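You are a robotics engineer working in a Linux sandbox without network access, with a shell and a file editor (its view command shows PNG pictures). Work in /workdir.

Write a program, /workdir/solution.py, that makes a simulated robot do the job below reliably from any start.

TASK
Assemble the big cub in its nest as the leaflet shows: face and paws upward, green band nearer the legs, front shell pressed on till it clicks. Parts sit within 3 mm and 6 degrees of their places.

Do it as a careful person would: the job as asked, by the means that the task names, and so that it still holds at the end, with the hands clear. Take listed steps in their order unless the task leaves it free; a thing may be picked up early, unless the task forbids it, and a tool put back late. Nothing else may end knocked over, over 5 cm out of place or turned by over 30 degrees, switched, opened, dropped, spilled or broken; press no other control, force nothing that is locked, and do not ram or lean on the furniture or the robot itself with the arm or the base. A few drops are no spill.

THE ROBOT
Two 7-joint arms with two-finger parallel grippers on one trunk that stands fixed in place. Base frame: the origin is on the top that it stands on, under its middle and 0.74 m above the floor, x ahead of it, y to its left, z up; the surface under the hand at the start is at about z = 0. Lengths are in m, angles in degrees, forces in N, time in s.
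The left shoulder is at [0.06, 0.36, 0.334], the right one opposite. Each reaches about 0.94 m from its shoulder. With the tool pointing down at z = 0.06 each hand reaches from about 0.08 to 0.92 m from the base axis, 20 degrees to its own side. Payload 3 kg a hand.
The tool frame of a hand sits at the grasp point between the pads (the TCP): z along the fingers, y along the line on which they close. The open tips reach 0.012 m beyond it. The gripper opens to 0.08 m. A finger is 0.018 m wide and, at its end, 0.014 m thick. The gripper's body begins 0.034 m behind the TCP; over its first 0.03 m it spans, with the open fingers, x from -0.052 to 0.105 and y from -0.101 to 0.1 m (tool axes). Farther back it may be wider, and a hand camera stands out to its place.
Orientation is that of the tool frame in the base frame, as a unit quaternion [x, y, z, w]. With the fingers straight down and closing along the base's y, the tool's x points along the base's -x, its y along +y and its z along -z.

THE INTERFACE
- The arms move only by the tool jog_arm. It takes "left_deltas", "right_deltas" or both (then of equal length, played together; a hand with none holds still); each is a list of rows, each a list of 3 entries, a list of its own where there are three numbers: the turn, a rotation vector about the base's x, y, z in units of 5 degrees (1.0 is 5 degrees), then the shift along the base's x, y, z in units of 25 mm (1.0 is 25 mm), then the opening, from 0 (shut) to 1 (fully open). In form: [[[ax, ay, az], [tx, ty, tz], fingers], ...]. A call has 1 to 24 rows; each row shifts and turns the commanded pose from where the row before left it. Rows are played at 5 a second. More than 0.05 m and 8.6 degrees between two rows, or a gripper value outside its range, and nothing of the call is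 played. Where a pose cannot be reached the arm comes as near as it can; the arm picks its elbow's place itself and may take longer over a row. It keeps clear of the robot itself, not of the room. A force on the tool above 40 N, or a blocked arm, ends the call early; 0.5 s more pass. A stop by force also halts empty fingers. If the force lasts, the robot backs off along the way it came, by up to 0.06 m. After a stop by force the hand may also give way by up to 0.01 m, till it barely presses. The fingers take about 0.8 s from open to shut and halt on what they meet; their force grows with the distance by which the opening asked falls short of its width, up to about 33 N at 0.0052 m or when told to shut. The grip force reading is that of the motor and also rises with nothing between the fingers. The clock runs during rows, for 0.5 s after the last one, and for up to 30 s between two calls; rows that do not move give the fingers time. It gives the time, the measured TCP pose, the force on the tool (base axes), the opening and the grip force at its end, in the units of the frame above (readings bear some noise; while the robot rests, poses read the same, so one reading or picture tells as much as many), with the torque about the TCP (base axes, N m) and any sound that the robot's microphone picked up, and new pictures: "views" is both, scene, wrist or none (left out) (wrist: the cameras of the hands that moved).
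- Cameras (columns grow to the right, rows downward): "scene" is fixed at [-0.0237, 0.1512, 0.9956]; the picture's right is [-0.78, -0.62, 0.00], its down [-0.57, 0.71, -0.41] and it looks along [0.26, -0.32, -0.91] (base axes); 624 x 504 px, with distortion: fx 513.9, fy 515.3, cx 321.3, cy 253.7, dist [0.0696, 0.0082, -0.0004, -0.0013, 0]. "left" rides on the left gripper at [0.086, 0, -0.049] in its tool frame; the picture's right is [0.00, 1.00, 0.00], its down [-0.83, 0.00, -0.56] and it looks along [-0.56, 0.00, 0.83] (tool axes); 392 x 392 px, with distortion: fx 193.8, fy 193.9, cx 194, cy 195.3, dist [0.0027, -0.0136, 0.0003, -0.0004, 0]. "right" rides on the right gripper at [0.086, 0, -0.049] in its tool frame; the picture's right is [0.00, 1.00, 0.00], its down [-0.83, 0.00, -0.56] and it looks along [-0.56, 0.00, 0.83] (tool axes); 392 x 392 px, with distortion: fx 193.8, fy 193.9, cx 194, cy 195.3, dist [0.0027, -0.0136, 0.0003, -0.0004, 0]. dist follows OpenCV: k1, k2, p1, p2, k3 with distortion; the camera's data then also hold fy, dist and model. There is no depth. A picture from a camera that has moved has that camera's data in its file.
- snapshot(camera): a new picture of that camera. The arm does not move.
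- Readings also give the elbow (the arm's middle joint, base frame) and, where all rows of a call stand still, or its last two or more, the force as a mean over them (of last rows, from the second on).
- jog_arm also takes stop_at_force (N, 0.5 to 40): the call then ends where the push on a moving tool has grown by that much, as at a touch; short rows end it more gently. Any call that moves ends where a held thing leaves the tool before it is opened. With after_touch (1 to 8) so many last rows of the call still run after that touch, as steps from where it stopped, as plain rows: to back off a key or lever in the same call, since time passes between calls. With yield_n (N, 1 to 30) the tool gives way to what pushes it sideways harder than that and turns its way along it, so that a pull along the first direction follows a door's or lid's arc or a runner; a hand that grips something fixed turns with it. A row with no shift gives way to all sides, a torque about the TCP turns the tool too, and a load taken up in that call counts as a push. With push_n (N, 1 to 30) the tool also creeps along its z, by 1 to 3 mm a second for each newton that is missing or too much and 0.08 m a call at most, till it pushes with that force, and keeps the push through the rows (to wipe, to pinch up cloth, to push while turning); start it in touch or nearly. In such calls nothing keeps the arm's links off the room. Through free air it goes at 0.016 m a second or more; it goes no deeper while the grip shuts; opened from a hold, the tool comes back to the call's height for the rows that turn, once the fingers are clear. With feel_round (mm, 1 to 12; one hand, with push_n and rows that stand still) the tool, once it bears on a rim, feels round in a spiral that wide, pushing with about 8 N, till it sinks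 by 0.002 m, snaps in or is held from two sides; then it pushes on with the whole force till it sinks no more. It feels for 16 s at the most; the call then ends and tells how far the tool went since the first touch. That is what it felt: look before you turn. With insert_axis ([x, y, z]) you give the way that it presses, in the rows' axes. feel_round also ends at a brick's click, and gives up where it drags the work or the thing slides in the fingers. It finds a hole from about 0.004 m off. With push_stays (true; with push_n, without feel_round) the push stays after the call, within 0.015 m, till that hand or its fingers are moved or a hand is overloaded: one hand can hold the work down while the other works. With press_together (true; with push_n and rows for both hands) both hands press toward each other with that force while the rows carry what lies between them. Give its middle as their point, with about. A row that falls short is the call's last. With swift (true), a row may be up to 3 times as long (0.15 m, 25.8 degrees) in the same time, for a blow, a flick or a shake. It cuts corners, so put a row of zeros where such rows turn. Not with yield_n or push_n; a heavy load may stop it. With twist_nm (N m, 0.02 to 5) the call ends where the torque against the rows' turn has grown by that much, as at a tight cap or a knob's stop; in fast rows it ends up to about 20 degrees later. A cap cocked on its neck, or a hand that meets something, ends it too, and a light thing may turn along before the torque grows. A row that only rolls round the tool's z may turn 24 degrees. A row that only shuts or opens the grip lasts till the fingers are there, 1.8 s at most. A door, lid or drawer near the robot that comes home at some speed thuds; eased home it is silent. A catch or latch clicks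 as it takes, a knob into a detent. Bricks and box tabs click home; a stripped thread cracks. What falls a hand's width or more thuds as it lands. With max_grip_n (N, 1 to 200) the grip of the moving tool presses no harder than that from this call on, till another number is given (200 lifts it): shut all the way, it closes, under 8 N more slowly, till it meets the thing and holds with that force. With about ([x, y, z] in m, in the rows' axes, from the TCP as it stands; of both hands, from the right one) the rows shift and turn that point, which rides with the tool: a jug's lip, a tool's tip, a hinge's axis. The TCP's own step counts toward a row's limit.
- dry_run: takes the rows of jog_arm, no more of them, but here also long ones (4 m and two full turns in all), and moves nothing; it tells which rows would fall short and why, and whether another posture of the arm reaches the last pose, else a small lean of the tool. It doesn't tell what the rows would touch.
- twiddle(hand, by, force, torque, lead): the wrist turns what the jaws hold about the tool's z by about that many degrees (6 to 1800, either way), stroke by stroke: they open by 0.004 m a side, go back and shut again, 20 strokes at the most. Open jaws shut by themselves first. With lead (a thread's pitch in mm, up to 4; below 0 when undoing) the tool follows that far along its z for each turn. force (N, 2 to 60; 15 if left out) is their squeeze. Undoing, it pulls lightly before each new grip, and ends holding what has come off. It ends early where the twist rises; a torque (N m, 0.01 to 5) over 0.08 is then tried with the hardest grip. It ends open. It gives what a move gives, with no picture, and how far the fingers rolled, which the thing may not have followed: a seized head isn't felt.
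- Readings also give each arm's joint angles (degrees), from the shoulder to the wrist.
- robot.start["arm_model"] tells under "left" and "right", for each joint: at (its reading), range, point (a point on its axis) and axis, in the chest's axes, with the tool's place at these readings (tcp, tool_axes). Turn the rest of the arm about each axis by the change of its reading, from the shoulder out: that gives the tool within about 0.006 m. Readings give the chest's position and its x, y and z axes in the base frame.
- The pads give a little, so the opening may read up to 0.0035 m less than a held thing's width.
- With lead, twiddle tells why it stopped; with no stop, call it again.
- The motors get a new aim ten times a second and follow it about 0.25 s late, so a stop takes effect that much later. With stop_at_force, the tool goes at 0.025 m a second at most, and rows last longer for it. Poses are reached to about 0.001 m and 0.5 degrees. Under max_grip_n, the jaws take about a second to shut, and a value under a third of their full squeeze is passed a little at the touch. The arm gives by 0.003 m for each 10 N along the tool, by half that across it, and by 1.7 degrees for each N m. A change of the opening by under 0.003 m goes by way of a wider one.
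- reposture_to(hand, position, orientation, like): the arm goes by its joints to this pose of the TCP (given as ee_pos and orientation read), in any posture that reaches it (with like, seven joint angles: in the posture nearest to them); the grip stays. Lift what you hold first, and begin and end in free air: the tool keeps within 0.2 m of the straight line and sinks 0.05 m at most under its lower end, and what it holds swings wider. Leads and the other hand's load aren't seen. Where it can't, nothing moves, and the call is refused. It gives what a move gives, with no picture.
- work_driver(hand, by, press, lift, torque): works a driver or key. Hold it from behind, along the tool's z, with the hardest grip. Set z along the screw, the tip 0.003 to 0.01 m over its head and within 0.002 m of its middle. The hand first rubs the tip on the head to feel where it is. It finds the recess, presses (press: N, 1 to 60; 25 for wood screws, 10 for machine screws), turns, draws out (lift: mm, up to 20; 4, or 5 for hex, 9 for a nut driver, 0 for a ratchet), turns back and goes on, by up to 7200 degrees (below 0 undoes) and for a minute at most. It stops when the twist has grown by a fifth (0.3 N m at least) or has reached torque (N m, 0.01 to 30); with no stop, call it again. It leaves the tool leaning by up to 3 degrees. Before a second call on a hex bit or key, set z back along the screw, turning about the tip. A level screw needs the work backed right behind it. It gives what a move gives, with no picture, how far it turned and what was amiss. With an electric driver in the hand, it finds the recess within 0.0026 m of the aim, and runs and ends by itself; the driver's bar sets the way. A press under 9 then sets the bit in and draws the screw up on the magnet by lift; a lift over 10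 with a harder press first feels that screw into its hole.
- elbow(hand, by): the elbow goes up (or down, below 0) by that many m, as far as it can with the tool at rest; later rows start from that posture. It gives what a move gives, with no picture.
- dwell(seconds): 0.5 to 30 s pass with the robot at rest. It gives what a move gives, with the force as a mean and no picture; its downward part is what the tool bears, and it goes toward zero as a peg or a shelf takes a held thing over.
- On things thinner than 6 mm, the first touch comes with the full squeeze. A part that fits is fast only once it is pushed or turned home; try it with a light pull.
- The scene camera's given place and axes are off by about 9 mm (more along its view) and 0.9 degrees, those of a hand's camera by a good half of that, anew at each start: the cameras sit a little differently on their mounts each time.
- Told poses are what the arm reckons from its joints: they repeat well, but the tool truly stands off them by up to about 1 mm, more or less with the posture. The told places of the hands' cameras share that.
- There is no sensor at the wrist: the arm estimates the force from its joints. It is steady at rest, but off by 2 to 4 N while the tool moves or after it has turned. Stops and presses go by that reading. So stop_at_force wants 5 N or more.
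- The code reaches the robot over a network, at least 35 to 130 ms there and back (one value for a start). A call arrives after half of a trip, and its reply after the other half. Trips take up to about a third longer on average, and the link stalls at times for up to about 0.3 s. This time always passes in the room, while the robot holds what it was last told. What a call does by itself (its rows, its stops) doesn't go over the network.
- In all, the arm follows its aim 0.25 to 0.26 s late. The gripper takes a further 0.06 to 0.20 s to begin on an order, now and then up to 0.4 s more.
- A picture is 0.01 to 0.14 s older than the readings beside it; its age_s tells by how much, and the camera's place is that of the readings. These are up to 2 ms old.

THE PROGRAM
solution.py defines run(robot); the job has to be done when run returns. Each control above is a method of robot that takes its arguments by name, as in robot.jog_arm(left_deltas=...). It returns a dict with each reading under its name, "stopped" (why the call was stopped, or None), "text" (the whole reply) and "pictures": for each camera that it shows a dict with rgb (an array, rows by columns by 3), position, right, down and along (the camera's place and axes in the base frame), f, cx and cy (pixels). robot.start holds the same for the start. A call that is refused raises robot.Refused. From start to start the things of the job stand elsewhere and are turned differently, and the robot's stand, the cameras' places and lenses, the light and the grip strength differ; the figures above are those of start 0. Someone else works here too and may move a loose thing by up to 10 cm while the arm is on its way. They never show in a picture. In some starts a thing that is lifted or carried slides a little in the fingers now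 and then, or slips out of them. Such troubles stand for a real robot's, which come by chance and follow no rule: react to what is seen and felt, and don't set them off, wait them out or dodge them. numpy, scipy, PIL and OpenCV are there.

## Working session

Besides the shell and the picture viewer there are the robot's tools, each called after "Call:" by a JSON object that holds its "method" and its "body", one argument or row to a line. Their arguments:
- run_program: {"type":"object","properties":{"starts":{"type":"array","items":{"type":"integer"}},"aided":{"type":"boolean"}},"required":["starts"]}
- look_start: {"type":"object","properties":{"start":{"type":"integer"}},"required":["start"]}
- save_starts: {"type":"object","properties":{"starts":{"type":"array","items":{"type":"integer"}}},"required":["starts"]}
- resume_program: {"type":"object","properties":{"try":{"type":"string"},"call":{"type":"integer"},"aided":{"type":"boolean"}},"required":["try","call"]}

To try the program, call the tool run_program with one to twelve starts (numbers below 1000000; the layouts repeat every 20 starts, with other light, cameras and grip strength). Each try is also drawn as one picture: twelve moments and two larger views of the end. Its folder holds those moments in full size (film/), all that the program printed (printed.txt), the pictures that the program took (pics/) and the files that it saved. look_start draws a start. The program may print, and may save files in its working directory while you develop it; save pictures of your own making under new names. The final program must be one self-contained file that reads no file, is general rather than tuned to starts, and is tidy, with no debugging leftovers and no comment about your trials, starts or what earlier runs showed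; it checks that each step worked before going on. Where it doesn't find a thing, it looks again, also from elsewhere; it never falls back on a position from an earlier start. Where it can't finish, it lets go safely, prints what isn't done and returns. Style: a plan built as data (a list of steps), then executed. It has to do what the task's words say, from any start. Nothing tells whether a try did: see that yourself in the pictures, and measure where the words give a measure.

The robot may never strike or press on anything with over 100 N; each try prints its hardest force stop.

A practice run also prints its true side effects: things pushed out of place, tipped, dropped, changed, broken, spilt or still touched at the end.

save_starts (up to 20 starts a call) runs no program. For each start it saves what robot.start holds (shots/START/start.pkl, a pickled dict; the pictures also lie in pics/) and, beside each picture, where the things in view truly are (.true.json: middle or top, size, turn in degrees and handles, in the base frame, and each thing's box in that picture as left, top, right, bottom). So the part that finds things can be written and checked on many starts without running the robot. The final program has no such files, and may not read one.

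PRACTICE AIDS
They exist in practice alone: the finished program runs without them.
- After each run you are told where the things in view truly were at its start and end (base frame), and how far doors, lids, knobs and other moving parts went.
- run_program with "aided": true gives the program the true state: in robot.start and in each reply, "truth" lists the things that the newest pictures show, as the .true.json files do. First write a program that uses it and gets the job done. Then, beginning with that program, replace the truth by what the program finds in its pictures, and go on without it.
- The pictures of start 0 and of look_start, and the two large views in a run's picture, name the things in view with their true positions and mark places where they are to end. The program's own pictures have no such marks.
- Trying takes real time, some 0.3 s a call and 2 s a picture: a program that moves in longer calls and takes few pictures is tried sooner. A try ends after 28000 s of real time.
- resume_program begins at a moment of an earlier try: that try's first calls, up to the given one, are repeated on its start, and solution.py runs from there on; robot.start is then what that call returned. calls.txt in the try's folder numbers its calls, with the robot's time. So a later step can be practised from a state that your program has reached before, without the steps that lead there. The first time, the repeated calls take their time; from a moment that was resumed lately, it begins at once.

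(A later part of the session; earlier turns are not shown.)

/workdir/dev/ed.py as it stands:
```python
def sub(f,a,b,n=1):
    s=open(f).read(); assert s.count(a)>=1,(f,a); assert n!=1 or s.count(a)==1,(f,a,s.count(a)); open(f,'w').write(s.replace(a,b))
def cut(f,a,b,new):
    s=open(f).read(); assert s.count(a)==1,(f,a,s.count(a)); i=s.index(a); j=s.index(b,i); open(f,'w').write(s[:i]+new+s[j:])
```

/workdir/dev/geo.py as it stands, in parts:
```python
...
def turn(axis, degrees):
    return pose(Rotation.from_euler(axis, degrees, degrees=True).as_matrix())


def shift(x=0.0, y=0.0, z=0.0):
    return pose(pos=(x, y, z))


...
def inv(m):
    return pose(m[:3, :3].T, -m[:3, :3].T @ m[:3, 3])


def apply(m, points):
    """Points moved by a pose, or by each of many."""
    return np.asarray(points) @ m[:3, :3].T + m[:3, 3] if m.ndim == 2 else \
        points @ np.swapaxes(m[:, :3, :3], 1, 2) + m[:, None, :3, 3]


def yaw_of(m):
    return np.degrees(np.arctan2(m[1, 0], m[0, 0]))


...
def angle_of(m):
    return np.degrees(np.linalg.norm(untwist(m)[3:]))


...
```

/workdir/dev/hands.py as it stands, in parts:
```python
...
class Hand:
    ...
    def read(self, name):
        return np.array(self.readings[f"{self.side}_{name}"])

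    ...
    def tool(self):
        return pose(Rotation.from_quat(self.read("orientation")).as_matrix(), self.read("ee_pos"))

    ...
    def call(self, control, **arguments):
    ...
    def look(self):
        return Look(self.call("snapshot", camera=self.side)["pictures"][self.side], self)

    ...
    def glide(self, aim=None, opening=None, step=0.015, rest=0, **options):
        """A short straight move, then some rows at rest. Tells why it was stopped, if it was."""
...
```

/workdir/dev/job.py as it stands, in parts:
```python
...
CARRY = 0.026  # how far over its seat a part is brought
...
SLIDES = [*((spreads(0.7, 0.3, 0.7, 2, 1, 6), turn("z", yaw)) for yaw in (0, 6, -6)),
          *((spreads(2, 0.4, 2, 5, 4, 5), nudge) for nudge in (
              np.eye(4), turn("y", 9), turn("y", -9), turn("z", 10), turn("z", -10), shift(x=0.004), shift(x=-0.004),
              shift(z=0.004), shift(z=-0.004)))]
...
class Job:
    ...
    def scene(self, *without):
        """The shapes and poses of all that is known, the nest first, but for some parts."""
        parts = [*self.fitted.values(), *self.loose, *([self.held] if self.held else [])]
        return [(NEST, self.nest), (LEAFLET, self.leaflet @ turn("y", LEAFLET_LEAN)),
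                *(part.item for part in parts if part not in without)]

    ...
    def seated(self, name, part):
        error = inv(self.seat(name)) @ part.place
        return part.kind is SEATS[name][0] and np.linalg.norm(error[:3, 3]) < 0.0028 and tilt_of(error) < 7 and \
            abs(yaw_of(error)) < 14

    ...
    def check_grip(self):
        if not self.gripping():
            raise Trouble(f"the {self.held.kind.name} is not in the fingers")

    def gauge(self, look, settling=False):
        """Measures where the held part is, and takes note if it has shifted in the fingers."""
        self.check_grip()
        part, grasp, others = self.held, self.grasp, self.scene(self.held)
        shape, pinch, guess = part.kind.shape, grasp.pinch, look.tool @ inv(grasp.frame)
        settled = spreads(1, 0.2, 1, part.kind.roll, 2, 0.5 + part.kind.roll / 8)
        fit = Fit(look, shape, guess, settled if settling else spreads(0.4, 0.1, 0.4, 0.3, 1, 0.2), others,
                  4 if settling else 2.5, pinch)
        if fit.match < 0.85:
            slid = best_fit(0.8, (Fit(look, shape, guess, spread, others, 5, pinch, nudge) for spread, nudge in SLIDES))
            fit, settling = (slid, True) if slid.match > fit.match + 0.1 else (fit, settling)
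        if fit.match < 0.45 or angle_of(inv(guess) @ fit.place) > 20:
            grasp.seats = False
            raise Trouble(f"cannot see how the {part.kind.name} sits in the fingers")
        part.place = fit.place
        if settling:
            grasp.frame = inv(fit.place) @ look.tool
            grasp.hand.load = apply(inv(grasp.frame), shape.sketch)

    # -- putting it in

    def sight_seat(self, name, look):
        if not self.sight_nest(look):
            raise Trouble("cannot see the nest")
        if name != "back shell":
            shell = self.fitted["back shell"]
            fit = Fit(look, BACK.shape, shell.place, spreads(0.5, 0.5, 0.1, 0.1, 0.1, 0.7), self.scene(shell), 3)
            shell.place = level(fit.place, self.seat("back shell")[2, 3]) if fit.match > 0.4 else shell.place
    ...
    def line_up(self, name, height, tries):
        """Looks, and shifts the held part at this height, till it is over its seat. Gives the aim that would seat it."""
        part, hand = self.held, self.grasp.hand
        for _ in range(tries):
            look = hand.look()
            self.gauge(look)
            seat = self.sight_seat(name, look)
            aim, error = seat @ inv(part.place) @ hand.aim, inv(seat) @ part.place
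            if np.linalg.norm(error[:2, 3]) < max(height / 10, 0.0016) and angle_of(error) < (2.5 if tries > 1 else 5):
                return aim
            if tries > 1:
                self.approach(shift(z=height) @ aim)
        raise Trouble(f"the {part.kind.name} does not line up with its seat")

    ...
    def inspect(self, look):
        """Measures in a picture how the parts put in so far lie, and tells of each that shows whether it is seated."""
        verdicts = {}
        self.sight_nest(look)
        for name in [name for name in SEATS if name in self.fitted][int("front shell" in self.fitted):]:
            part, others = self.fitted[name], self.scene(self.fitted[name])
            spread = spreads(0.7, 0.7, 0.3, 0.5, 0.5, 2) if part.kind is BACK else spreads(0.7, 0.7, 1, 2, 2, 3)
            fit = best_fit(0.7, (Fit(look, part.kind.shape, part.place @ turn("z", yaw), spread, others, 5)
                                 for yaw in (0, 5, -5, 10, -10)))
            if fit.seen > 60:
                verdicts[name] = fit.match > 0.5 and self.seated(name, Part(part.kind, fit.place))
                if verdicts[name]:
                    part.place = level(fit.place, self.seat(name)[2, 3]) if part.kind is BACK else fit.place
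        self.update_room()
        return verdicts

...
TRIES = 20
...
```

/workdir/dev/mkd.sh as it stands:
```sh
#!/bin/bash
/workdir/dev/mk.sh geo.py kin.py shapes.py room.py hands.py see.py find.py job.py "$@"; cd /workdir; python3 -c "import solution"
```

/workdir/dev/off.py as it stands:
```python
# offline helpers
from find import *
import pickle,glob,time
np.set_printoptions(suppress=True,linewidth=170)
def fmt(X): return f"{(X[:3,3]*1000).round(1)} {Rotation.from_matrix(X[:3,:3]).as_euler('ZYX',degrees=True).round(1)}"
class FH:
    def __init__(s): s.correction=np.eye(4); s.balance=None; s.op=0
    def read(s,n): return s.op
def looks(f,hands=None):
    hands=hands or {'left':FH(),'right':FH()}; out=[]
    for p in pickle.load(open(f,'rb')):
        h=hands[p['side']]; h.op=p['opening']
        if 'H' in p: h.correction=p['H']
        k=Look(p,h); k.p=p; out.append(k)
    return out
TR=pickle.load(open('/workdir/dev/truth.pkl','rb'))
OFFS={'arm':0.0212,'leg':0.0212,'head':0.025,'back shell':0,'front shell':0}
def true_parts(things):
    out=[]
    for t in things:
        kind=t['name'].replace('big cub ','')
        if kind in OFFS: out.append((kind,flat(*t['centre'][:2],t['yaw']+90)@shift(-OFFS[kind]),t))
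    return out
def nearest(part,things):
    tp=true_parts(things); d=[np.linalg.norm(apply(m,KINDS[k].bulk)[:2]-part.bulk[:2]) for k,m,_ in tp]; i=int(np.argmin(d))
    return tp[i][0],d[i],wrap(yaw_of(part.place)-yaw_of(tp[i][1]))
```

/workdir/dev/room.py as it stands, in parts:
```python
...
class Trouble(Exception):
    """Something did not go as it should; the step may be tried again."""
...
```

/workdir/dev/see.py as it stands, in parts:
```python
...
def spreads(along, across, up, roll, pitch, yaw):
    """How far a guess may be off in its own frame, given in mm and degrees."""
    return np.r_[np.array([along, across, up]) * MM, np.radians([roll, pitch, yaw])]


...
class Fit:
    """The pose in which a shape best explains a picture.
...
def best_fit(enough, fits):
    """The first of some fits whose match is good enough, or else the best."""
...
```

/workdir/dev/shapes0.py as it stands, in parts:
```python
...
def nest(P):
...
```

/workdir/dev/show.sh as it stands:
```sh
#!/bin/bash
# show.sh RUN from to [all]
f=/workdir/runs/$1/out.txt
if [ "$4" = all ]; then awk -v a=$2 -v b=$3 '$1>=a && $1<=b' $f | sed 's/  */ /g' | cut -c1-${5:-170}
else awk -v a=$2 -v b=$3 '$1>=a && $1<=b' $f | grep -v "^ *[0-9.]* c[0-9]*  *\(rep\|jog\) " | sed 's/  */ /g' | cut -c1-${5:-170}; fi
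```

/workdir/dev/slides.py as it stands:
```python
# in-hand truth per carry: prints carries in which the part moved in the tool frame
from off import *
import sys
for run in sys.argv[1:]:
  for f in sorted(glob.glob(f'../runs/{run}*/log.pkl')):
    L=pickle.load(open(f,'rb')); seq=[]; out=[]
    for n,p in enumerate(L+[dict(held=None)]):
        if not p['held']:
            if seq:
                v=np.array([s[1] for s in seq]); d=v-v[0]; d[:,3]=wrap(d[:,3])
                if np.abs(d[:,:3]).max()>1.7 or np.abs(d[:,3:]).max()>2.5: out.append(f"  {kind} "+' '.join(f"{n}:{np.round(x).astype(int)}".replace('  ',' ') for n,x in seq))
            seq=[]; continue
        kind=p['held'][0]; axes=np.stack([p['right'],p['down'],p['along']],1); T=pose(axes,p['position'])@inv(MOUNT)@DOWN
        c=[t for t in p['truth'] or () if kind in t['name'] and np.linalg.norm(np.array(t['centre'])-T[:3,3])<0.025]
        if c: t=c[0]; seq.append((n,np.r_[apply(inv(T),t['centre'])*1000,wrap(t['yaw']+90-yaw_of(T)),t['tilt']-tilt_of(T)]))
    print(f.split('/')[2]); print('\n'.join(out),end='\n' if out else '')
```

```bash
cd /workdir/dev; grep "##\|=== ch\|snap" ../runs/024_start0/out.txt | sed 's/  */ /g' | cut -c1-150; grep -B14 -A2 "cannot see" ../runs/024_start5/out.txt | sed 's/  */ /g' | cut -c1-150;  grep -B22 -A2 "cannot see" ../runs/024_start7/out.txt | sed 's/  */ /g' | cut -c1-150; python3 slides.py 024 | cut -c1-200
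```

```text
 65.7 c47 === choose back shell [269.2 136.6 0. ] [-57.5 0. 0. ] ('right', 'back shell', -2, 0, 180, 0) 6 0.0638 
 126.3 c82 === choose left leg [ 344.7 -225.5 0. ] [98.1 0. 0. ] ('right', 'leg', 30, 0, 0, 0) 7 0.0337 
 171.2 c110 === choose right leg [ 373.2 -303.7 0. ] [117.1 0. 0. ] ('left', 'leg', 30, 0, 0, 0) 8 0.0337 
 220.1 c143 === choose left arm [383. 68.5 -0. ] [-16.1 0. 0. ] ('right', 'arm', 30, 0, 0, 0) 5 0.0308 
 269.1 c174 === choose right arm [ 124.6 -230.3 -0. ] [-97.5 0. 0. ] ('left', 'arm', 2, 0, 0, -30) 139 0.0249 ASIDE
 297.8 c188 ## set aside arm 0
 324.2 c208 === choose right arm [ 315.5 -241.8 -0. ] [-97.4 0. 0. ] ('left', 'arm', 30, 0, 0, 0) 4 0.0308 
 368.1 c235 === choose head [ 236.2 -175.6 0. ] [-153.4 0. 0. ] ('left', 'head', 33, 0, 0, 0) 2 0.0612 
 389.4 c247 ## the left arm left its route: stopped (left hand): the held thing left the tool; the commanded pose is now the measured one
 395.3 c252 === choose head [ 268.2 -126.4 0. ] [-118.7 0. 0. ] ('left', 'head', 33, 0, 0, 10) 17 0.0612 
 461.9 c284 === choose front shell [390.5 146.7 0. ] [-28. 0. 0.] ('left', 'front shell', -3, 0, 0, 0) 2 0.0637 
 496.4 c308 jog l bear_down [287.5 -20.2 44.2] [ 6. -1.1 -0.5] F [-4.8 -0.4 3.7] op 0.0486 snap
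 508.7 c316 ## the right leg is turned by -7.5 degrees
 532.0 c329 ## the right arm is turned by 10.9 degrees
 561.9 c346 ## the head is turned by 7.7 degrees
 594.6 c364 ## the cub is assembled
 264.0 c172 truth [([0.256, 0.064, 0.027], -21.0, 1)]
 264.0 c172 fit gauge arm [249.8 44.6 17.6] [69.3 -1.2 -0.7] moved [ 0.1 -0. -0.6] [-0. -1.3 -0.4] m 0.10 seen 19
 264.0 c172 fit gauge arm [249.8 44.6 17.6] [69.3 -0.8 -0.6] moved [ 0.1 -0.1 -0.5] [ 0. -0.9 -0.3] m 0.10 seen 19
 264.0 c172 fit gauge arm [252.6 43.4 18. ] [75.3 -0.2 0.4] moved [-0. -3.1 -0.1] [ 6.1 -0.3 0.7] m 0.23 seen 33
 264.0 c172 fit gauge arm [247.2 45.5 18.1] [64. -0. -0.9] moved [-0. 2.7 0. ] [-5.2 -0.1 -0.5] m 0.23 seen 34
 264.0 c172 fit gauge arm [249.8 44.6 17.6] [69.4 -1.3 -0.3] moved [ 0.1 -0. -0.6] [ 0.1 -1.4 0. ] m 0.10 seen 20
 264.0 c172 fit gauge arm [248.2 45. 18.3] [66.1 0.1 -1.1] moved [-0.2 1.6 0.2] [-3.2 0.1 -0.8] m 0.11 seen 27
 264.0 c172 fit gauge arm [250. 44.8 14.6] [69.8 -6.2 0.6] moved [ 0.4 -0.1 -3.5] [ 0.5 -6.3 1. ] m 0.00 seen 19
 264.0 c172 fit gauge arm [252.9 42.7 18.1] [77.6 -0.3 5.4] moved [-0.6 -3.6 -0.1] [ 8.3 -0.5 5.8] m 0.29 seen 41
 264.0 c172 fit gauge arm [245.1 45.5 18. ] [59.6 -0.2 -4.2] moved [-0.8 4.6 -0.1] [-9.7 -0.2 -3.8] m 0.35 seen 42
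 264.0 c172 fit gauge arm [249.7 44.5 18.4] [69.4 0.2 -0.2] moved [-0. -0. 0.3] [0.2 0.1 0.1] m 0.00 seen 18
 264.0 c172 fit gauge arm [249.7 44.6 17.6] [69.3 -1.2 -0.4] moved [ 0.1 0. -0.5] [-0. -1.3 -0. ] m 0.13 seen 21
 264.0 c172 fit gauge arm [249.2 44.7 21.7] [68.3 1.4 -0.8] moved [-0.1 0.5 3.6] [-1. 1.3 -0.5] m 0.04 seen 35
 264.0 c172 fit gauge arm [249.8 44.3 15.3] [69.1 1.7 -1.1] moved [-0.2 -0.1 -2.9] [-0.1 1.6 -0.8] m 0.16 seen 15
 264.0 c172 ## cannot see how the arm sits in the fingers
 267.7 c173 jog l recover [258.9 69. 35.2] [ 68.2 -26.6 1. ] F [-4. -1.5 2.2] op 0.0153 
 269.3 c174 jog l recover [258.4 69.4 68.4] [ 68.1 -26.5 1.1] F [-1.3 -1.8 -1.5] op 0.0153 
 466.6 c250 fit gauge head [312.9 79.4 24.9] [-0.1 3. 1.5] moved [ 1.8 0.3 -2.6] [0.6 3.3 1.7] m 0.51 seen 121
 466.6 c250 grasp [32.4 0. 20. ] [ 0. -0.4 -0.2] part [311.1 79.2 27.5] [-0.7 -0.4 -0.3]
 466.6 c250 fit sight_seat back shell [291.9 79.5 9.6] [-0.7 -0. -0. ] moved [ 0.1 -0.2 0. ] [ 0.4 -0. -0. ] m 0.81 seen 399
 473.2 c251 jog r bear_down [342.4 79.5 41.8] [-0.2 -0. -0.3] F [ 0.4 -1.3 -2.3] op 0.0465 
 474.5 c252 jog r bear_down [342.4 79.7 38.7] [-0.2 -0. -0.3] F [ 0.4 -1.3 -1.2] op 0.0465 
 475.8 c253 jog r bear_down [342.5 79.4 36.7] [-0.2 -0. -0.2] F [ 1. -1.7 1.6] op 0.0465 
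 477.0 c254 jog r bear_down [342.6 79.5 36.7] [-0.2 -0. -0.2] F [ 1.1 -2. 3.9] op 0.0465 
 477.0 c255 look 62 fit/deliver right
 477.0 c255 truth [([0.336, 0.08, 0.036], -90.0, 0)]
 477.0 c255 fit gauge head [310.6 79.4 16.9] [-0.3 -0.4 -0.1] moved [ 0.2 0. -0.5] [-0.1 -0.8 -0.2] m 0.44 seen 97
 477.0 c255 fit gauge head [310.4 80. 17.1] [-1.4 -0.2 -0.6] moved [ 0. 0.6 -0.3] [-1.2 -0.5 -0.6] m 0.39 seen 104
 477.0 c255 fit gauge head [310. 75.8 17.9] [6.3 1.2 1.1] moved [-0.4 -3.6 0.5] [6.5 0.8 1. ] m 0.36 seen 117
 477.0 c255 fit gauge head [310.6 83.5 17.4] [-7.8 0.3 -1.3] moved [0.2 4.1 0. ] [-7.6 -0.1 -1.3] m 0.38 seen 117
 477.0 c255 fit gauge head [310.9 80. 16.7] [-1.5 -0.5 -0.6] moved [ 0.4 0.6 -0.7] [-1.3 -0.9 -0.7] m 0.40 seen 101
 477.0 c255 fit gauge head [306.8 79.4 22.2] [0.1 7.3 0.2] moved [-3.7 -0. 4.8] [0.3 6.9 0.1] m 0.49 seen 92
 477.0 c255 fit gauge head [309.5 78.6 16.2] [ 1.1 -2.4 0.2] moved [-0.9 -0.8 -1.2] [ 1.3 -2.8 0.1] m 0.36 seen 107
 477.0 c255 fit gauge head [309.4 75.4 19.4] [7.3 3.5 1.7] moved [-1. -4. 2.] [7.5 3.1 1.6] m 0.37 seen 120
 477.0 c255 fit gauge head [311.1 84.2 17.9] [-8.8 1.2 -0.8] moved [0.7 4.8 0.5] [-8.6 0.8 -0.7] m 0.32 seen 120
 477.0 c255 fit gauge head [310.4 78. 19.6] [2.3 3.9 0.5] moved [-0. -1.4 2.2] [2.5 3.6 0.4] m 0.34 seen 93
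 477.0 c255 fit gauge head [309.3 79.4 16.7] [-0.4 -1.5 -0.3] moved [-1.1 0. -0.7] [-0.1 -1.8 -0.3] m 0.40 seen 104
 477.0 c255 fit gauge head [309.4 78.5 22.3] [ 0.9 3.9 -1.4] moved [-1. -0.8 4.9] [ 1.1 3.5 -1.4] m 0.20 seen 84
 477.0 c255 fit gauge head [308.6 78.2 16.5] [1.9 4.3 0.7] moved [-1.8 -1.2 -0.9] [2.1 4. 0.6] m 0.25 seen 118
 477.0 c255 ## cannot see how the head sits in the fingers
 482.5 c256 jog r recover [342.6 79.5 36.6] [-0.2 -0. -0.2] F [ 1.4 -1.5 1.9] op 0.0465 
 484.1 c257 jog r recover [342.3 79.4 70.9] [-0.2 -0. -0.3] F [-0.3 -0.3 -0.3] op 0.0465 
024_start0
  leg 29:[-10  0 -1  0 -1] 30:[-10  1 -1 -5  0] 31:[-10  1 -2 -5  0] 32:[-10  1 -2 -5  0] 33:[-9 1 -1 -5 0] 34:[-10  1 -1 -5 -1]
  arm 38:[-7 0 -7 0 3] 39:[-9 -1 -7 0 -3] 40:[-8 -1 -7 0 -3] 41:[-8 -1 -7 0 -3] 42:[-8 -1 -6 0 -3]
  arm 50:[-8 0 -6 0 2] 51:[-8 1 -5 0 -2] 52:[-8 0 -6 0 -2] 53:[-8 0 -6 0 -2] 54:[-8 1 -6 0 -2]
  head 62:[ -6  0 -4  0 -10] 63:[-5 -2 -5 11 -8] 64:[-6 -2 -5 11 -9] 65:[-5 -2 -4 11 -9] 66:[-5 -1 -5 10 -8] 67:[-6 -2 -5 11 -8]
  front shell 72:[ 4 0 -4 0 0] 73:[ 3 0 -4 -6 -1] 74:[ 3 0 -4 -6 0] 75:[ 3 -1 -5 -6 0] 76:[ 3 0 -5 -6 0]
024_start1
  arm 37:[ -8  1 -12  0 -18] 38:[ -7  1 -12 -1 -22] 39:[ -7  1 -11 -1 -22] 40:[ -7  1 -12  0 -20] 41:[ -7  1 -11 -1 -22]
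  head 53:[-4 0 -2 -1 1] 54:[-7 0 -2 0 1] 55:[-7 0 -2 0 0] 56:[-7 0 -2 0 0] 57:[-7 0 -2 0 -1]
024_start3
  leg 29:[-8 1 -3 -1 -6] 30:[ -9  1 -3 -1 -10] 31:[ -9  1 -3 -1 -10] 32:[ -8  1 -3 -1 -10] 33:[ -9  1 -2 -2 -10]
  arm 37:[-9 0 -5 0 2] 38:[-10 -1 -5  0 -3] 39:[-9 -1 -6 0 -2] 40:[-9 0 -6 0 -3] 41:[-9 0 -5 0 -3]
  arm 45:[-8 0 -8 0 -7] 46:[ -8  0 -8 -1 -11] 47:[ -8  0 -9  0 -11] 48:[ -8  1 -9  0 -11] 49:[ -8  1 -8 -1 -12]
  head 53:[ -9  0 -5 -1 -10] 54:[ -7  1 -5 -1 -10] 55:[ -8  0 -5 -1 -10] 56:[ -8  1 -4  0 -11] 57:[ -8  1 -5 -1 -11]
024_start5
  leg 21:[-6 0 -1 0 0] 22:[-9 1 -1 0 0] 23:[-8 0 -1 0 -1] 24:[-9 0 -1 0 0] 25:[-8 1 -2 0 -1]
  leg 29:[-8 0 0 0 -8] 30:[ -8  0  0  1 -10] 31:[ -8  0  0  1 -10] 32:[ -8  0  0  1 -10] 33:[ -8  0 -1  1 -11]
  arm 37:[ -8  0 -5  0 -28] 38:[ -9  1 -4  2 -27] 39:[ -8  1 -4  2 -27] 40:[ -9  0 -5  1 -25] 41:[ -9  1 -5  1 -25] 42:[ -9  1 -4  1 -26]
  arm 46:[-11 -1 -6  2  2] 47:[-10 -1 -6  1 -2] 48:[-11 -1 -6  1 -2] 49:[-10  0 -6  1 -2] 50:[-10 -1 -6  1 -1]
  arm 57:[-8 1 -5 2 4] 58:[-9 0 -5 2 -5] 59:[-10 -1 -5  2 -4] 60:[-9 -1 -4 2 -4] 61:[-9 -1 -5 2 -4]
  head 69:[-9 1 -1 0 1] 70:[-6 -2 -2 7 1] 71:[-6 -1 -1 7 -1] 72:[-7 -2 -2 7 -2] 73:[-6 -2 -1 7 -1] 74:[-6 -1 -1 7 -2]
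024_start6
  back shell 12:[ -2  0 -10 -179  0] 13:[ -3  0 -12 -180  1] 14:[ -2  0 -12 -180  -1] 15:[ -2  0 -12 -180  -1] 16:[ -2  0 -12 -180  -1]
  arm 40:[-10  1 -6  0  2] 41:[-10  0 -6  0 -2] 42:[-9 0 -6 1 -2] 43:[-10  0 -6  1 -2] 44:[-10 -1 -6  0 -2]
024_start7
  back shell 12:[ 3  0 -10  0  0] 13:[ 2  1 -10  0  0] 14:[ 2  0 -10  0 -1] 15:[ 2  1 -10  0  0] 16:[ 2  0 -10  0  0]
  arm 38:[-8 0 -5 0 1] 39:[-10  0 -4  0  9] 40:[-10  0 -4  0 -8] 41:[-10  0 -5  0 -8] 42:[-9 0 -5 0 -8] 43:[-9 0 -4 0 -6]
  head 58:[-7 -1 -2 0 -1] 59:[-7 0 -2 0 0] 60:[-7 0 -2 0 0] 61:[-7 0 -2 0 0] 62:[-7 1 -1 0 0]
```

```bash
cd /workdir/dev; for s in 3 6; do grep -B4 -A5 "REFUSED\|another posture" ../runs/024_start$s/out.txt | grep -v " fit \|truth" | sed 's/  */ /g' | cut -c1-160; echo; done; ./show.sh 024_start0 492 510 all | grep -v "fit gauge\|truth" | cut -c1-150 | head -40
```

```text
 317.3 c204 rep l go [299.5 360.4 500.4] [ 0. -0.2 -0.2] F [ 4.3 2.8 -4.7] op 0.0603 [ 0 -57 0 140 0 97 0] 
 318.3 c205 jog r hover [ 299.8 -359.9 499.7] [-0. 0. 0.1] F [-0.9 1.5 1.9] op 0.0611 
 320.7 c206 rep r hover [ 433.5 -243.7 387.9] [64.4 0.3 -0.1] F [-0.8 0.4 0.3] op 0.0611 [ 18 -30 0 140 0 70 -47] 
 323.1 c207 rep r hover [470.7 28. 349.2] [161.2 0.2 0.3] F [ 1.1 -0.1 0.2] op 0.0611 [ 37 2 6 113 -1 65 -117] 
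 323.1 c208 REFUSED right [37, 2, 6, 113, -1, 65, -117] [69, 34, 1, 87, -1, 59, -188] [0, -57, 0, 139, 0, 97, 0]
 323.1 c208 ## the robot refused reposture_to: it found no way there; nothing moved
 323.1 c208 === choose head [315.8 333.1 0. ] [-102. 0. 0.] ('right', 'head', 33, 0, 0, 10) 18 0.0612 
 325.0 c209 jog r hover [470.9 27.8 348.7] [161.1 0.3 0.2] F [ 1. 0.1 -0.1] op 0.0611 
 327.5 c210 rep r hover [308.4 300.6 54.7] [-101.9 10. -0.1] F [-0.1 1.6 0.5] op 0.0611 [ 66 46 3 97 -1 28 -189] 
 328.7 c211 jog r hover [308.5 300.5 54.7] [-102. 10.1 -0.2] F [0.1 1.7 0.2] op 0.077 

 304.7 c194 === choose right arm [ 82.9 143.6 -0. ] [58.1 0. 0. ] ('left', 'arm', 30, 0, 0, 0) 65 0.0308 
 309.1 c195 jog l hover [259.2 72.8 66.1] [70. 1.7 1.5] F [-2.5 1.2 -1.6] op 0.0304 
 311.6 c196 rep l hover [259.4 36.3 80.7] [ 6.7 -8.9 -4.4] F [-2.9 2. -0.7] op 0.0304 [ 98 8 -40 163 -18 3 83] 
 313.3 c197 rep l hover [212.8 24.1 89.8] [-59.2 -14.8 4. ] F [-5.7 4.5 -0.9] op 0.0304 [117 10 -60 163 -59 -6 58] 
 313.3 c198 REFUSED left [117, 10, -60, 163, -59, -6, 58] [134, 12, -80, 163, -103, -15, 38] [0, -56, 0, 139, 0, 97, 0]
 313.3 c198 ## the robot refused reposture_to: it found no way there; nothing moved
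 313.3 c198 === choose right arm [ 82.9 143.6 -0. ] [58.1 0. 0. ] ('right', 'arm', 30, 0, 0, 0) 75 0.0308 
 316.1 c199 rep l go [328.2 -27.5 148.6] [-14.1 -15.7 3.1] F [-4. 1.8 -1.1] op 0.0304 [ 87 5 -31 148 -30 21 70] 
 317.7 c200 rep l go [349.7 -58.8 249. ] [25. -0.2 -0.2] F [-3.9 1.2 -2.2] op 0.0304 [ 84 -1 -28 132 -1 48 81] 
 317.7 c200 ## the left arm left its route: it took another posture
 319.8 c201 rep l go [437. 93.6 415.3] [14.1 2.8 -2. ] F [-3.6 0.5 -1.3] op 0.0304 [ 54 -18 -18 125 -2 73 52] 
 321.5 c202 rep l go [390.9 276.9 567. ] [ 4.6 -0.1 0.1] F [-3.2 1.8 -0.8] op 0.0304 [ 20 -36 -4 118 -2 98 21] 
 323.0 c203 rep l go [330.1 359.9 460.2] [-0.2 -0.3 -0.1] F [-2.8 2.9 -0.8] op 0.0304 [ 0 -53 0 144 0 89 0] 
 325.8 c204 jog r hover [ 299.9 -359.8 499.5] [0. 0.2 0. ] F [ 0.4 -0.7 -0.4] op 0.0304 
 327.6 c205 rep r hover [ 440.1 -236.4 381.8] [ 8.8 2.3 -27.3] F [-0.2 -0.7 -0.6] op 0.0304 [ 10 -23 17 135 -19 78 22] 

 494.1 c306 jog l bear_down [288.3 -19.6 48.6] [ 6.1 -1.2 -0.8] F [-1.9 -1.3 0.4] op 0.0486 
 495.2 c307 jog l bear_down [288.2 -19.7 45.3] [ 6. -1.2 -0.6] F [-3. -2. 0.8] op 0.0486 
 496.4 c308 jog l bear_down [287.5 -20.2 44.2] [ 6. -1.1 -0.5] F [-4.8 -0.4 3.7] op 0.0486 snap
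 497.5 c309 jog l bear_down [287.5 -20.2 44.1] [ 6.1 -1.2 -0.5] F [-5.2 0.3 6.3] op 0.0486 
 499.3 c310 jog l release [287.3 -20. 44.2] [ 6.1 -1.3 -0.6] F [ 0.6 -1.5 -0.9] op 0.0637 
 500.8 c311 jog l release [288.8 -19.6 76.7] [ 6.1 -1.3 -0.6] F [ 0.1 -1.6 -1.8] op 0.0637 
 502.0 c312 jog l release [288.9 -19.7 76.7] [ 6.1 -1.3 -0.6] F [-0.2 -1.5 -1.4] op 0.0797 
 502.0 c313 look 77 deliver/release left
 502.0 c313 fit inspect leg [274.1 -10.7 18.1] [149.3 0.3 -0. ] moved [0. 0.4 0.2] [-0.1 0.3 -0.1] m 0.91 seen 138
 502.0 c313 fit inspect leg [274.2 -27.6 16.6] [-152.1 -0.3 -6.6] moved [-0.5 -1.6 -1.6] [-0.8 -0.2 -6.5] m 0.30 seen 174
 502.0 c313 fit inspect leg [274.1 -28.8 17.4] [-145.3 -0.7 -1.1] moved [ 0.1 -0.7 -0.8] [ 0.9 -0.7 -1. ] m 0.20 seen 159
 502.0 c313 fit inspect leg [274.5 -29.1 18.5] [-157.1 0.2 0.1] moved [ 0. -0.2 0.3] [-0.8 0.3 0.2] m 0.92 seen 209
 502.0 c313 fit inspect arm [299.3 -6.6 17.7] [70.9 -1.1 -0.6] moved [-0.2 -0.2 0.1] [ 0.3 0. -0.7] m 0.86 seen 60
 502.0 c313 fit inspect arm [299.3 -33.1 17.3] [-71.1 -1.2 0. ] moved [ 0.1 -0.1 -0.1] [-0.2 0. 0.2] m 0.11 seen 65
 502.0 c313 fit inspect arm [299.5 -32.8 17.1] [-60.6 -1.4 -0.1] moved [-0.1 0.1 -0.3] [ 5.4 -0.2 0.3] m 0.85 seen 62
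 502.0 c313 fit inspect head [309.6 -19.4 19.3] [1.8 2. 3.2] moved [0.2 0.3 1.3] [1. 2.1 3.2] m 0.25 seen 99
 502.0 c313 fit inspect head [309. -19.4 18.7] [ 6.7 1.3 -0.4] moved [-0.4 0.4 0.7] [ 0.9 1.4 -0.4] m 0.75 seen 107
 502.0 c313 fit inspect front shell [290.5 -20. 30.6] [0.9 0.7 1.2] moved [-0.4 -0.1 0.5] [0.6 0.7 1.2] m 0.82 seen 223
 508.0 c314 rep l go [329.9 -20. 98.1] [-0.1 15.6 -0.1] F [-0.3 -1.5 -1.5] op 0.0797 [ 52 15 0 137 20 40 36] 
 508.7 c315 jog l gaze [329.8 -19.9 98. ] [-0.1 15.6 -0.1] F [-0.2 -1.6 -1. ] op 0.0797 
 508.7 c316 look 78 verify/gaze left
 508.7 c316 fit inspect leg [274.6 -10.3 18.3] [149.4 -0.2 -0.1] moved [-0. -0.1 0.5] [ 0.2 -0.5 -0.1] m 0.93 seen 149
 508.7 c316 fit inspect leg [275.2 -29. 18.3] [-157.3 -0. -0.3] moved [-0.2 0.2 -0. ] [-0.2 -0.2 -0.4] m 0.92 seen 149
 508.7 c316 fit inspect arm [299.8 -6. 17.6] [70.6 -0.7 0.4] moved [ 0.2 -0.2 0.3] [0. 0.4 0.4] m 0.90 seen 87
 508.7 c316 fit inspect arm [300. -32.6 17. ] [-60.4 -1.2 0. ] moved [0.1 0.1 0.1] [0.3 0.2 0.1] m 0.88 seen 82
 508.7 c316 fit inspect head [309.2 -18.8 18.3] [ 6.6 0.5 -0.2] moved [-0.2 0.3 -0.1] [-0.1 -0.8 0.2] m 0.85 seen 175
 508.7 c316 fit inspect front shell [290.6 -19.7 31.4] [0.5 0.5 1. ] moved [-0.3 0.1 1. ] [-0.3 -0.3 -0.3] m 0.92 seen 287
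 508.7 c316 ## the right leg is turned by -7.5 degrees
```

```bash
cd /workdir/dev; python3 - <<'E'
from ed import *
cut('job.py','    def gauge(self, look, settling=False):','    # -- putting it in','''    def gauge(self, look, settling=False):
        """Measures where the held part is, takes note if it has moved in the fingers, and tells if that was clear."""
        self.check_grip()
        part, grasp, others = self.held, self.grasp, self.scene(self.held)
        shape, pinch, guess = part.kind.shape, grasp.pinch, look.tool @ inv(grasp.frame)
        settled = spreads(1, 0.2, 1, part.kind.roll, 2, 0.5 + part.kind.roll / 8)
        fit = Fit(look, shape, guess, settled if settling else spreads(0.4, 0.1, 0.4, 0.3, 1, 0.2), others,
                  4 if settling else 2.5, pinch)
        if fit.match < 0.8:
            slid = best_fit(0.8, (Fit(look, shape, guess, spread, others, 5, pinch, nudge) for spread, nudge in SLIDES))
            fit, settling = (slid, True) if slid.match > max(fit.match + 0.1, 0.5) else (fit, settling)
        clear = fit.match > 0.42 and angle_of(inv(guess) @ fit.place) < 22
        part.place = fit.place if clear else guess
        if settling and clear:
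            grasp.frame = inv(fit.place) @ look.tool
            grasp.hand.load = apply(inv(grasp.frame), shape.sketch)
        return clear

''')
sub('job.py','''            self.gauge(look)
            seat = self.sight_seat(name, look)''','''            if not self.gauge(look) and tries > 1:
                self.grasp.seats = False
                raise Trouble(f"cannot see how the {part.kind.name} sits in the fingers")
            seat = self.sight_seat(name, look)''')
sub('job.py','abs(yaw_of(error)) < 14','abs(yaw_of(error)) < 22')
sub('job.py','for yaw in (0, 5, -5, 10, -10))','for yaw in (0, 5, -5, 10, -10, 15, -15))')
E
cat > inj.py <<'E'
_lu=Job.line_up; DROPPED=collections.Counter(); VIEWS=True
def _line_up(j,name,height,tries):
    hand=j.grasp.hand; rng=CUR.setdefault('rng',np.random.default_rng(int(j.nest[0,3]*1e7)))
    if height==CARRY and not DROPPED[name]:
        DROPPED[name]+=1
        if rng.uniform()<P_DROP:
            a=rng.uniform(0,2*np.pi); r=rng.uniform(0,0.07); d=np.array([np.cos(a),np.sin(a),0])
            hand.glide(shift(z=0.015)@hand.aim)
            aim=shift(*(r*d))@hand.aim@turn('z',rng.uniform(-25,25)); aim[0,3]=min(aim[0,3],j.leaflet[0,3]-0.12)
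            hand.glide(aim,rest=1); b=rng.uniform(0,2*np.pi); v=np.array([np.cos(b),np.sin(b),0])*0.4; op=min(float(hand.read('opening'))+0.02,0.08)/0.08
            hand.call('jog_arm',**{hand.side+'_deltas':[[[0,0,0],v.tolist(),0]]+[[[0,0,0],v.tolist(),op]]*2+[[[0,0,0],[0,0,0],op]]*2},views='none')
            hand.aim=hand.tool; hand.glide(opening=0,rest=3)
            T=[(t['centre'],t['yaw'],t['tilt']) for t in hand.call('snapshot',camera='scene')['truth'] if j.held.kind.name in t['name']]
            raise Trouble(f"DROP {name} {min(T,key=lambda t:np.linalg.norm(np.subtract(t[0],hand.tool[:3,3])),default=None)}")
    return _lu(j,name,height,tries)
Job.line_up=_line_up
P_DROP=0.75; TRIES=4
E
./mkd.sh dbg.py inj.py
```

```text
(no output)
```

Call:
{"method": "run_program", "body": {
  "starts": [9,10,11,12,13,14],
  "aided": true
}}

```text
start 9: the program ran to its end; ended at 547 s after 312 calls; force stops 0; side effects: none; picture: runs/025_start9/film.png
truly, at the start (base frame, m): back shell middle [0.265, 0.204, 0.014], turned -78.0 degrees; big cub arm middle [0.406, 0.01, 0.009], turned -139.0 degrees; big cub arm middle [0.394, -0.098, 0.009], turned 93.0 degrees; big cub leg middle [0.237, -0.058, 0.014], turned -148.0 degrees; big cub leg middle [0.315, -0.062, 0.014], turned -52.0 degrees; big cub head middle [0.181, 0.189, 0.018], turned 164.0 degrees; front shell middle [0.354, 0.222, 0.009], turned -104.0 degrees; big cub leaflet middle [0.575, 0.107, 0.133], turned -91.0 degrees; top plate middle [0.345, -0.395, 0.007], turned -87.0 degrees
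truly, at the end (base frame, m): back shell middle [0.291, 0.08, 0.024], turned -88.0 degrees; big cub arm middle [0.406, 0.01, 0.009], turned -139.0 degrees; big cub arm middle [0.394, -0.098, 0.009], turned 93.0 degrees; big cub leg middle [0.257, 0.101, 0.032], turned 55.0 degrees; big cub leg middle [0.253, 0.084, 0.037], turned 56.0 degrees; big cub head middle [0.181, 0.189, 0.018], turned 164.0 degrees; front shell middle [0.354, 0.222, 0.009], turned -104.0 degrees
DROP back shell ([0.282, 0.128, 0.032], -99.0, 0) | DROP left leg ([0.273, 0.11, 0.036], 31.0, 17) | set aside leg 2 | DROP right leg ([0.252, 0.085, 0.036], 60.0, 38) | found no leg that a hand can take | the fingers met something on their way to the leg | the fingers met something on their way to the leg | not done: fit right leg, fit left arm, fit right arm, fit head, true up, fit front shell, press home, true up, | yaws 1 1 cpu 166

start 10: the program ran to its end; ended at 324 s after 202 calls; force stops 0; side effects: none; picture: runs/025_start10/film.png
truly, at the start (base frame, m): back shell middle [0.281, 0.166, 0.014], turned -88.0 degrees; big cub arm middle [0.243, -0.173, 0.009], turned 98.0 degrees; big cub arm middle [0.113, -0.06, 0.009], turned 5.0 degrees; big cub leg middle [0.414, -0.191, 0.014], turned 11.0 degrees; big cub leg middle [0.354, -0.252, 0.014], turned 110.0 degrees; big cub head middle [0.364, 0.2, 0.018], turned 83.0 degrees; front shell middle [0.403, 0.113, 0.009], turned 102.0 degrees; big cub leaflet middle [0.575, 0.022, 0.133], turned -84.0 degrees; top plate middle [0.345, -0.495, 0.007], turned -87.0 degrees
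truly, at the end (base frame, m): back shell middle [0.29, -0.019, 0.024], turned -90.0 degrees; big cub arm middle [0.243, -0.173, 0.009], turned 98.0 degrees; big cub arm middle [0.113, -0.06, 0.009], turned 5.0 degrees; big cub leg middle [0.201, -0.01, 0.016], turned 142.0 degrees; big cub leg middle [0.256, 0.001, 0.032], turned 60.0 degrees; big cub head middle [0.364, 0.2, 0.018], turned 83.0 degrees; front shell middle [0.403, 0.113, 0.009], turned 102.0 degrees
DROP back shell ([0.223, 0.001, 0.032], -69.0, 0) | DROP left leg ([0.201, -0.01, 0.016], 142.0, 89) | the fingers met something on their way to the leg | the fingers met something on their way to the leg | the fingers met something on their way to the leg | the fingers met something on their way to the leg | not done: fit right leg, fit left arm, fit right arm, fit head, true up, fit front shell, press home, true up, | yaws -0 0 cpu 75

start 11: the program ran to its end; ended at 1069 s after 651 calls; force stops 0; side effects: none; picture: runs/025_start11/film.png
truly, at the start (base frame, m): back shell middle [0.225, 0.265, 0.014], turned -74.0 degrees; big cub arm middle [0.17, -0.072, 0.009], turned -32.0 degrees; big cub arm middle [0.388, -0.241, 0.009], turned 12.0 degrees; big cub leg middle [0.399, -0.008, 0.014], turned 15.0 degrees; big cub leg middle [0.413, -0.147, 0.014], turned 147.0 degrees; big cub head middle [0.366, 0.328, 0.018], turned -139.0 degrees; front shell middle [0.385, 0.23, 0.009], turned 55.0 degrees; big cub leaflet middle [0.557, 0.128, 0.133], turned -93.0 degrees
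truly, at the end (base frame, m): back shell middle [0.291, 0.079, 0.024], turned -90.0 degrees; big cub arm middle [0.307, 0.113, 0.027], turned -21.0 degrees; big cub arm middle [0.307, 0.046, 0.027], turned -160.0 degrees; big cub leg middle [0.256, 0.06, 0.032], turned 119.0 degrees; big cub leg middle [0.256, 0.1, 0.032], turned 60.0 degrees; big cub head middle [0.335, 0.081, 0.036], turned -88.0 degrees; front shell middle [0.291, 0.079, 0.039], turned -90.0 degrees
DROP back shell ([0.348, 0.046, 0.032], -89.0, 0) | DROP left leg ([0.263, 0.131, 0.026], -170.0, 99) | set aside leg 100 | set aside leg 0 | DROP right leg ([0.256, 0.1, 0.032], 60.0, 0) | the fingers met something on their way to the leg | set aside leg 99 | the leg is not as it was last seen | DROP left arm ([0.271, 0.115, 0.03], 105.0, 97) | the arm is not in the fingers | set aside arm 111 | DROP right arm ([0.343, 0.058, 0.026], 4.0, 111) | set aside arm 111 | DROP front shell ([0.324, -0.059, 0.009], -100.0, 0) | the cub is assembled | yaws 0 -0 -1 -1 -0 3 0 cpu 237

start 12: the program ran to its end; ended at 1054 s after 618 calls; force stops 0; side effects: none; picture: runs/025_start12/film.png
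truly, at the start (base frame, m): back shell middle [0.15, 0.219, 0.014], turned 120.0 degrees; big cub arm middle [0.288, -0.169, 0.009], turned 104.0 degrees; big cub arm middle [0.4, 0.054, 0.009], turned -8.0 degrees; big cub leg middle [0.295, -0.005, 0.014], turned -14.0 degrees; big cub leg middle [0.395, -0.067, 0.014], turned 61.0 degrees; big cub head middle [0.336, 0.375, 0.018], turned 151.0 degrees; front shell middle [0.381, 0.276, 0.009], turned -73.0 degrees; big cub leaflet middle [0.562, 0.184, 0.133], turned -88.0 degrees
truly, at the end (base frame, m): back shell middle [0.29, 0.131, 0.024], turned -89.0 degrees; big cub arm middle [0.305, 0.164, 0.027], turned -19.0 degrees; big cub arm middle [0.307, 0.098, 0.027], turned -159.0 degrees; big cub leg middle [0.255, 0.15, 0.032], turned 61.0 degrees; big cub leg middle [0.256, 0.11, 0.032], turned 120.0 degrees; big cub head middle [0.335, 0.132, 0.036], turned -87.0 degrees; front shell middle [0.29, 0.131, 0.039], turned -89.0 degrees
DROP right leg ([0.255, 0.15, 0.032], 60.0, 0) | DROP left arm ([0.299, 0.173, 0.027], -131.0, 95) | set aside arm 110 | set aside arm 2 | DROP right arm ([0.36, 0.144, 0.026], 31.0, 111) | set aside arm 111 | DROP head ([0.451, 0.132, 0.021], 164.0, 13) | set aside head 10 | the back shell is turned by 4.0 degrees | the right leg is turned by 4.7 degrees | the right arm is turned by 3.9 degrees | the cub is assembled | yaws 1 1 3 1 0 1 1 cpu 222

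start 13: the program ran to its end; ended at 208 s after 110 calls; force stops 0; side effects: none; picture: runs/025_start13/film.png
truly, at the start (base frame, m): back shell middle [0.124, 0.198, 0.014], turned -49.0 degrees; big cub arm middle [0.258, -0.236, 0.009], turned 74.0 degrees; big cub arm middle [0.359, -0.112, 0.009], turned 59.0 degrees; big cub leg middle [0.341, -0.056, 0.014], turned 105.0 degrees; big cub leg middle [0.192, -0.119, 0.014], turned -19.0 degrees; big cub head middle [0.108, 0.029, 0.018], turned -70.0 degrees; front shell middle [0.313, 0.243, 0.009], turned -28.0 degrees; big cub leaflet middle [0.525, -0.004, 0.133], turned -97.0 degrees; top plate middle [0.295, -0.395, 0.007], turned -87.0 degrees
truly, at the end (base frame, m): back shell middle [0.241, 0.08, 0.024], turned -85.0 degrees; big cub arm middle [0.258, -0.236, 0.009], turned 74.0 degrees; big cub arm middle [0.359, -0.112, 0.009], turned 59.0 degrees; big cub leg middle [0.341, -0.056, 0.014], turned 105.0 degrees; big cub leg middle [0.192, -0.119, 0.014], turned -19.0 degrees; big cub head middle [0.108, 0.029, 0.018], turned -70.0 degrees; front shell middle [0.313, 0.243, 0.009], turned -28.0 degrees
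DROP back shell ([0.241, 0.08, 0.024], -85.0, 0) | the back shell is not as it was last seen | the back shell is not as it was last seen | the back shell is not as it was last seen | not done: fit back shell, true up, fit left leg, fit right leg, fit left arm, fit right arm, fit head, true up | yaws  cpu 63

start 14: the program ran to its end; ended at 1113 s after 717 calls; force stops 0; side effects: none; picture: runs/025_start14/film.png
truly, at the start (base frame, m): back shell middle [0.195, 0.129, 0.014], turned -65.0 degrees; big cub arm middle [0.393, -0.12, 0.009], turned -11.0 degrees; big cub leg middle [0.256, -0.132, 0.014], turned -73.0 degrees; big cub leg middle [0.322, -0.226, 0.014], turned 0.0 degrees; big cub head middle [0.367, 0.327, 0.018], turned -141.0 degrees; front shell middle [0.383, 0.171, 0.009], turned -122.0 degrees; big cub leaflet middle [0.561, 0.01, 0.133], turned -94.0 degrees; top plate middle [0.345, -0.445, 0.007], turned -87.0 degrees
truly, at the end (base frame, m): back shell middle [0.29, 0.03, 0.024], turned -90.0 degrees; big cub arm middle [0.326, 0.045, 0.026], turned -165.0 degrees; big cub arm middle [0.313, -0.218, 0.009], turned 23.0 degrees; big cub leg middle [0.256, 0.01, 0.032], turned 121.0 degrees; big cub leg middle [0.255, 0.049, 0.032], turned 63.0 degrees; big cub head middle [0.367, 0.327, 0.018], turned -141.0 degrees; front shell middle [0.383, 0.171, 0.009], turned -122.0 degrees
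 -129.0, 99) | the fingers met something on their way to the leg | set aside leg 99 | the left arm left its route: it took another posture | set aside leg 99 | DROP right leg ([0.269, 0.0, 0.038], 155.0, 36) | set aside leg 0 | DROP left arm ([0.326, 0.045, 0.026], -165.0, 111) | set aside arm 2 | set aside arm 2 | set aside arm 2 | set aside arm 2 | set aside arm 2 | set aside arm 2 | set aside arm 2 | the left arm is still not in | set aside arm 2 | set aside arm 2 | set aside arm 2 | set aside arm 2 | the left arm left its route: stopped (left hand): the held thing left the tool; the commanded pose is now the  | set aside arm 2 | set aside arm 2 | set aside arm 2 | set aside arm 2 | set aside arm 2 | set aside arm 2 | set aside arm 2 | the left arm is still not in | not done: fit left arm, fit right arm, fit head, true up, fit front shell, press home, true up, stand clear | yaws 1 2 0 cpu 211
```

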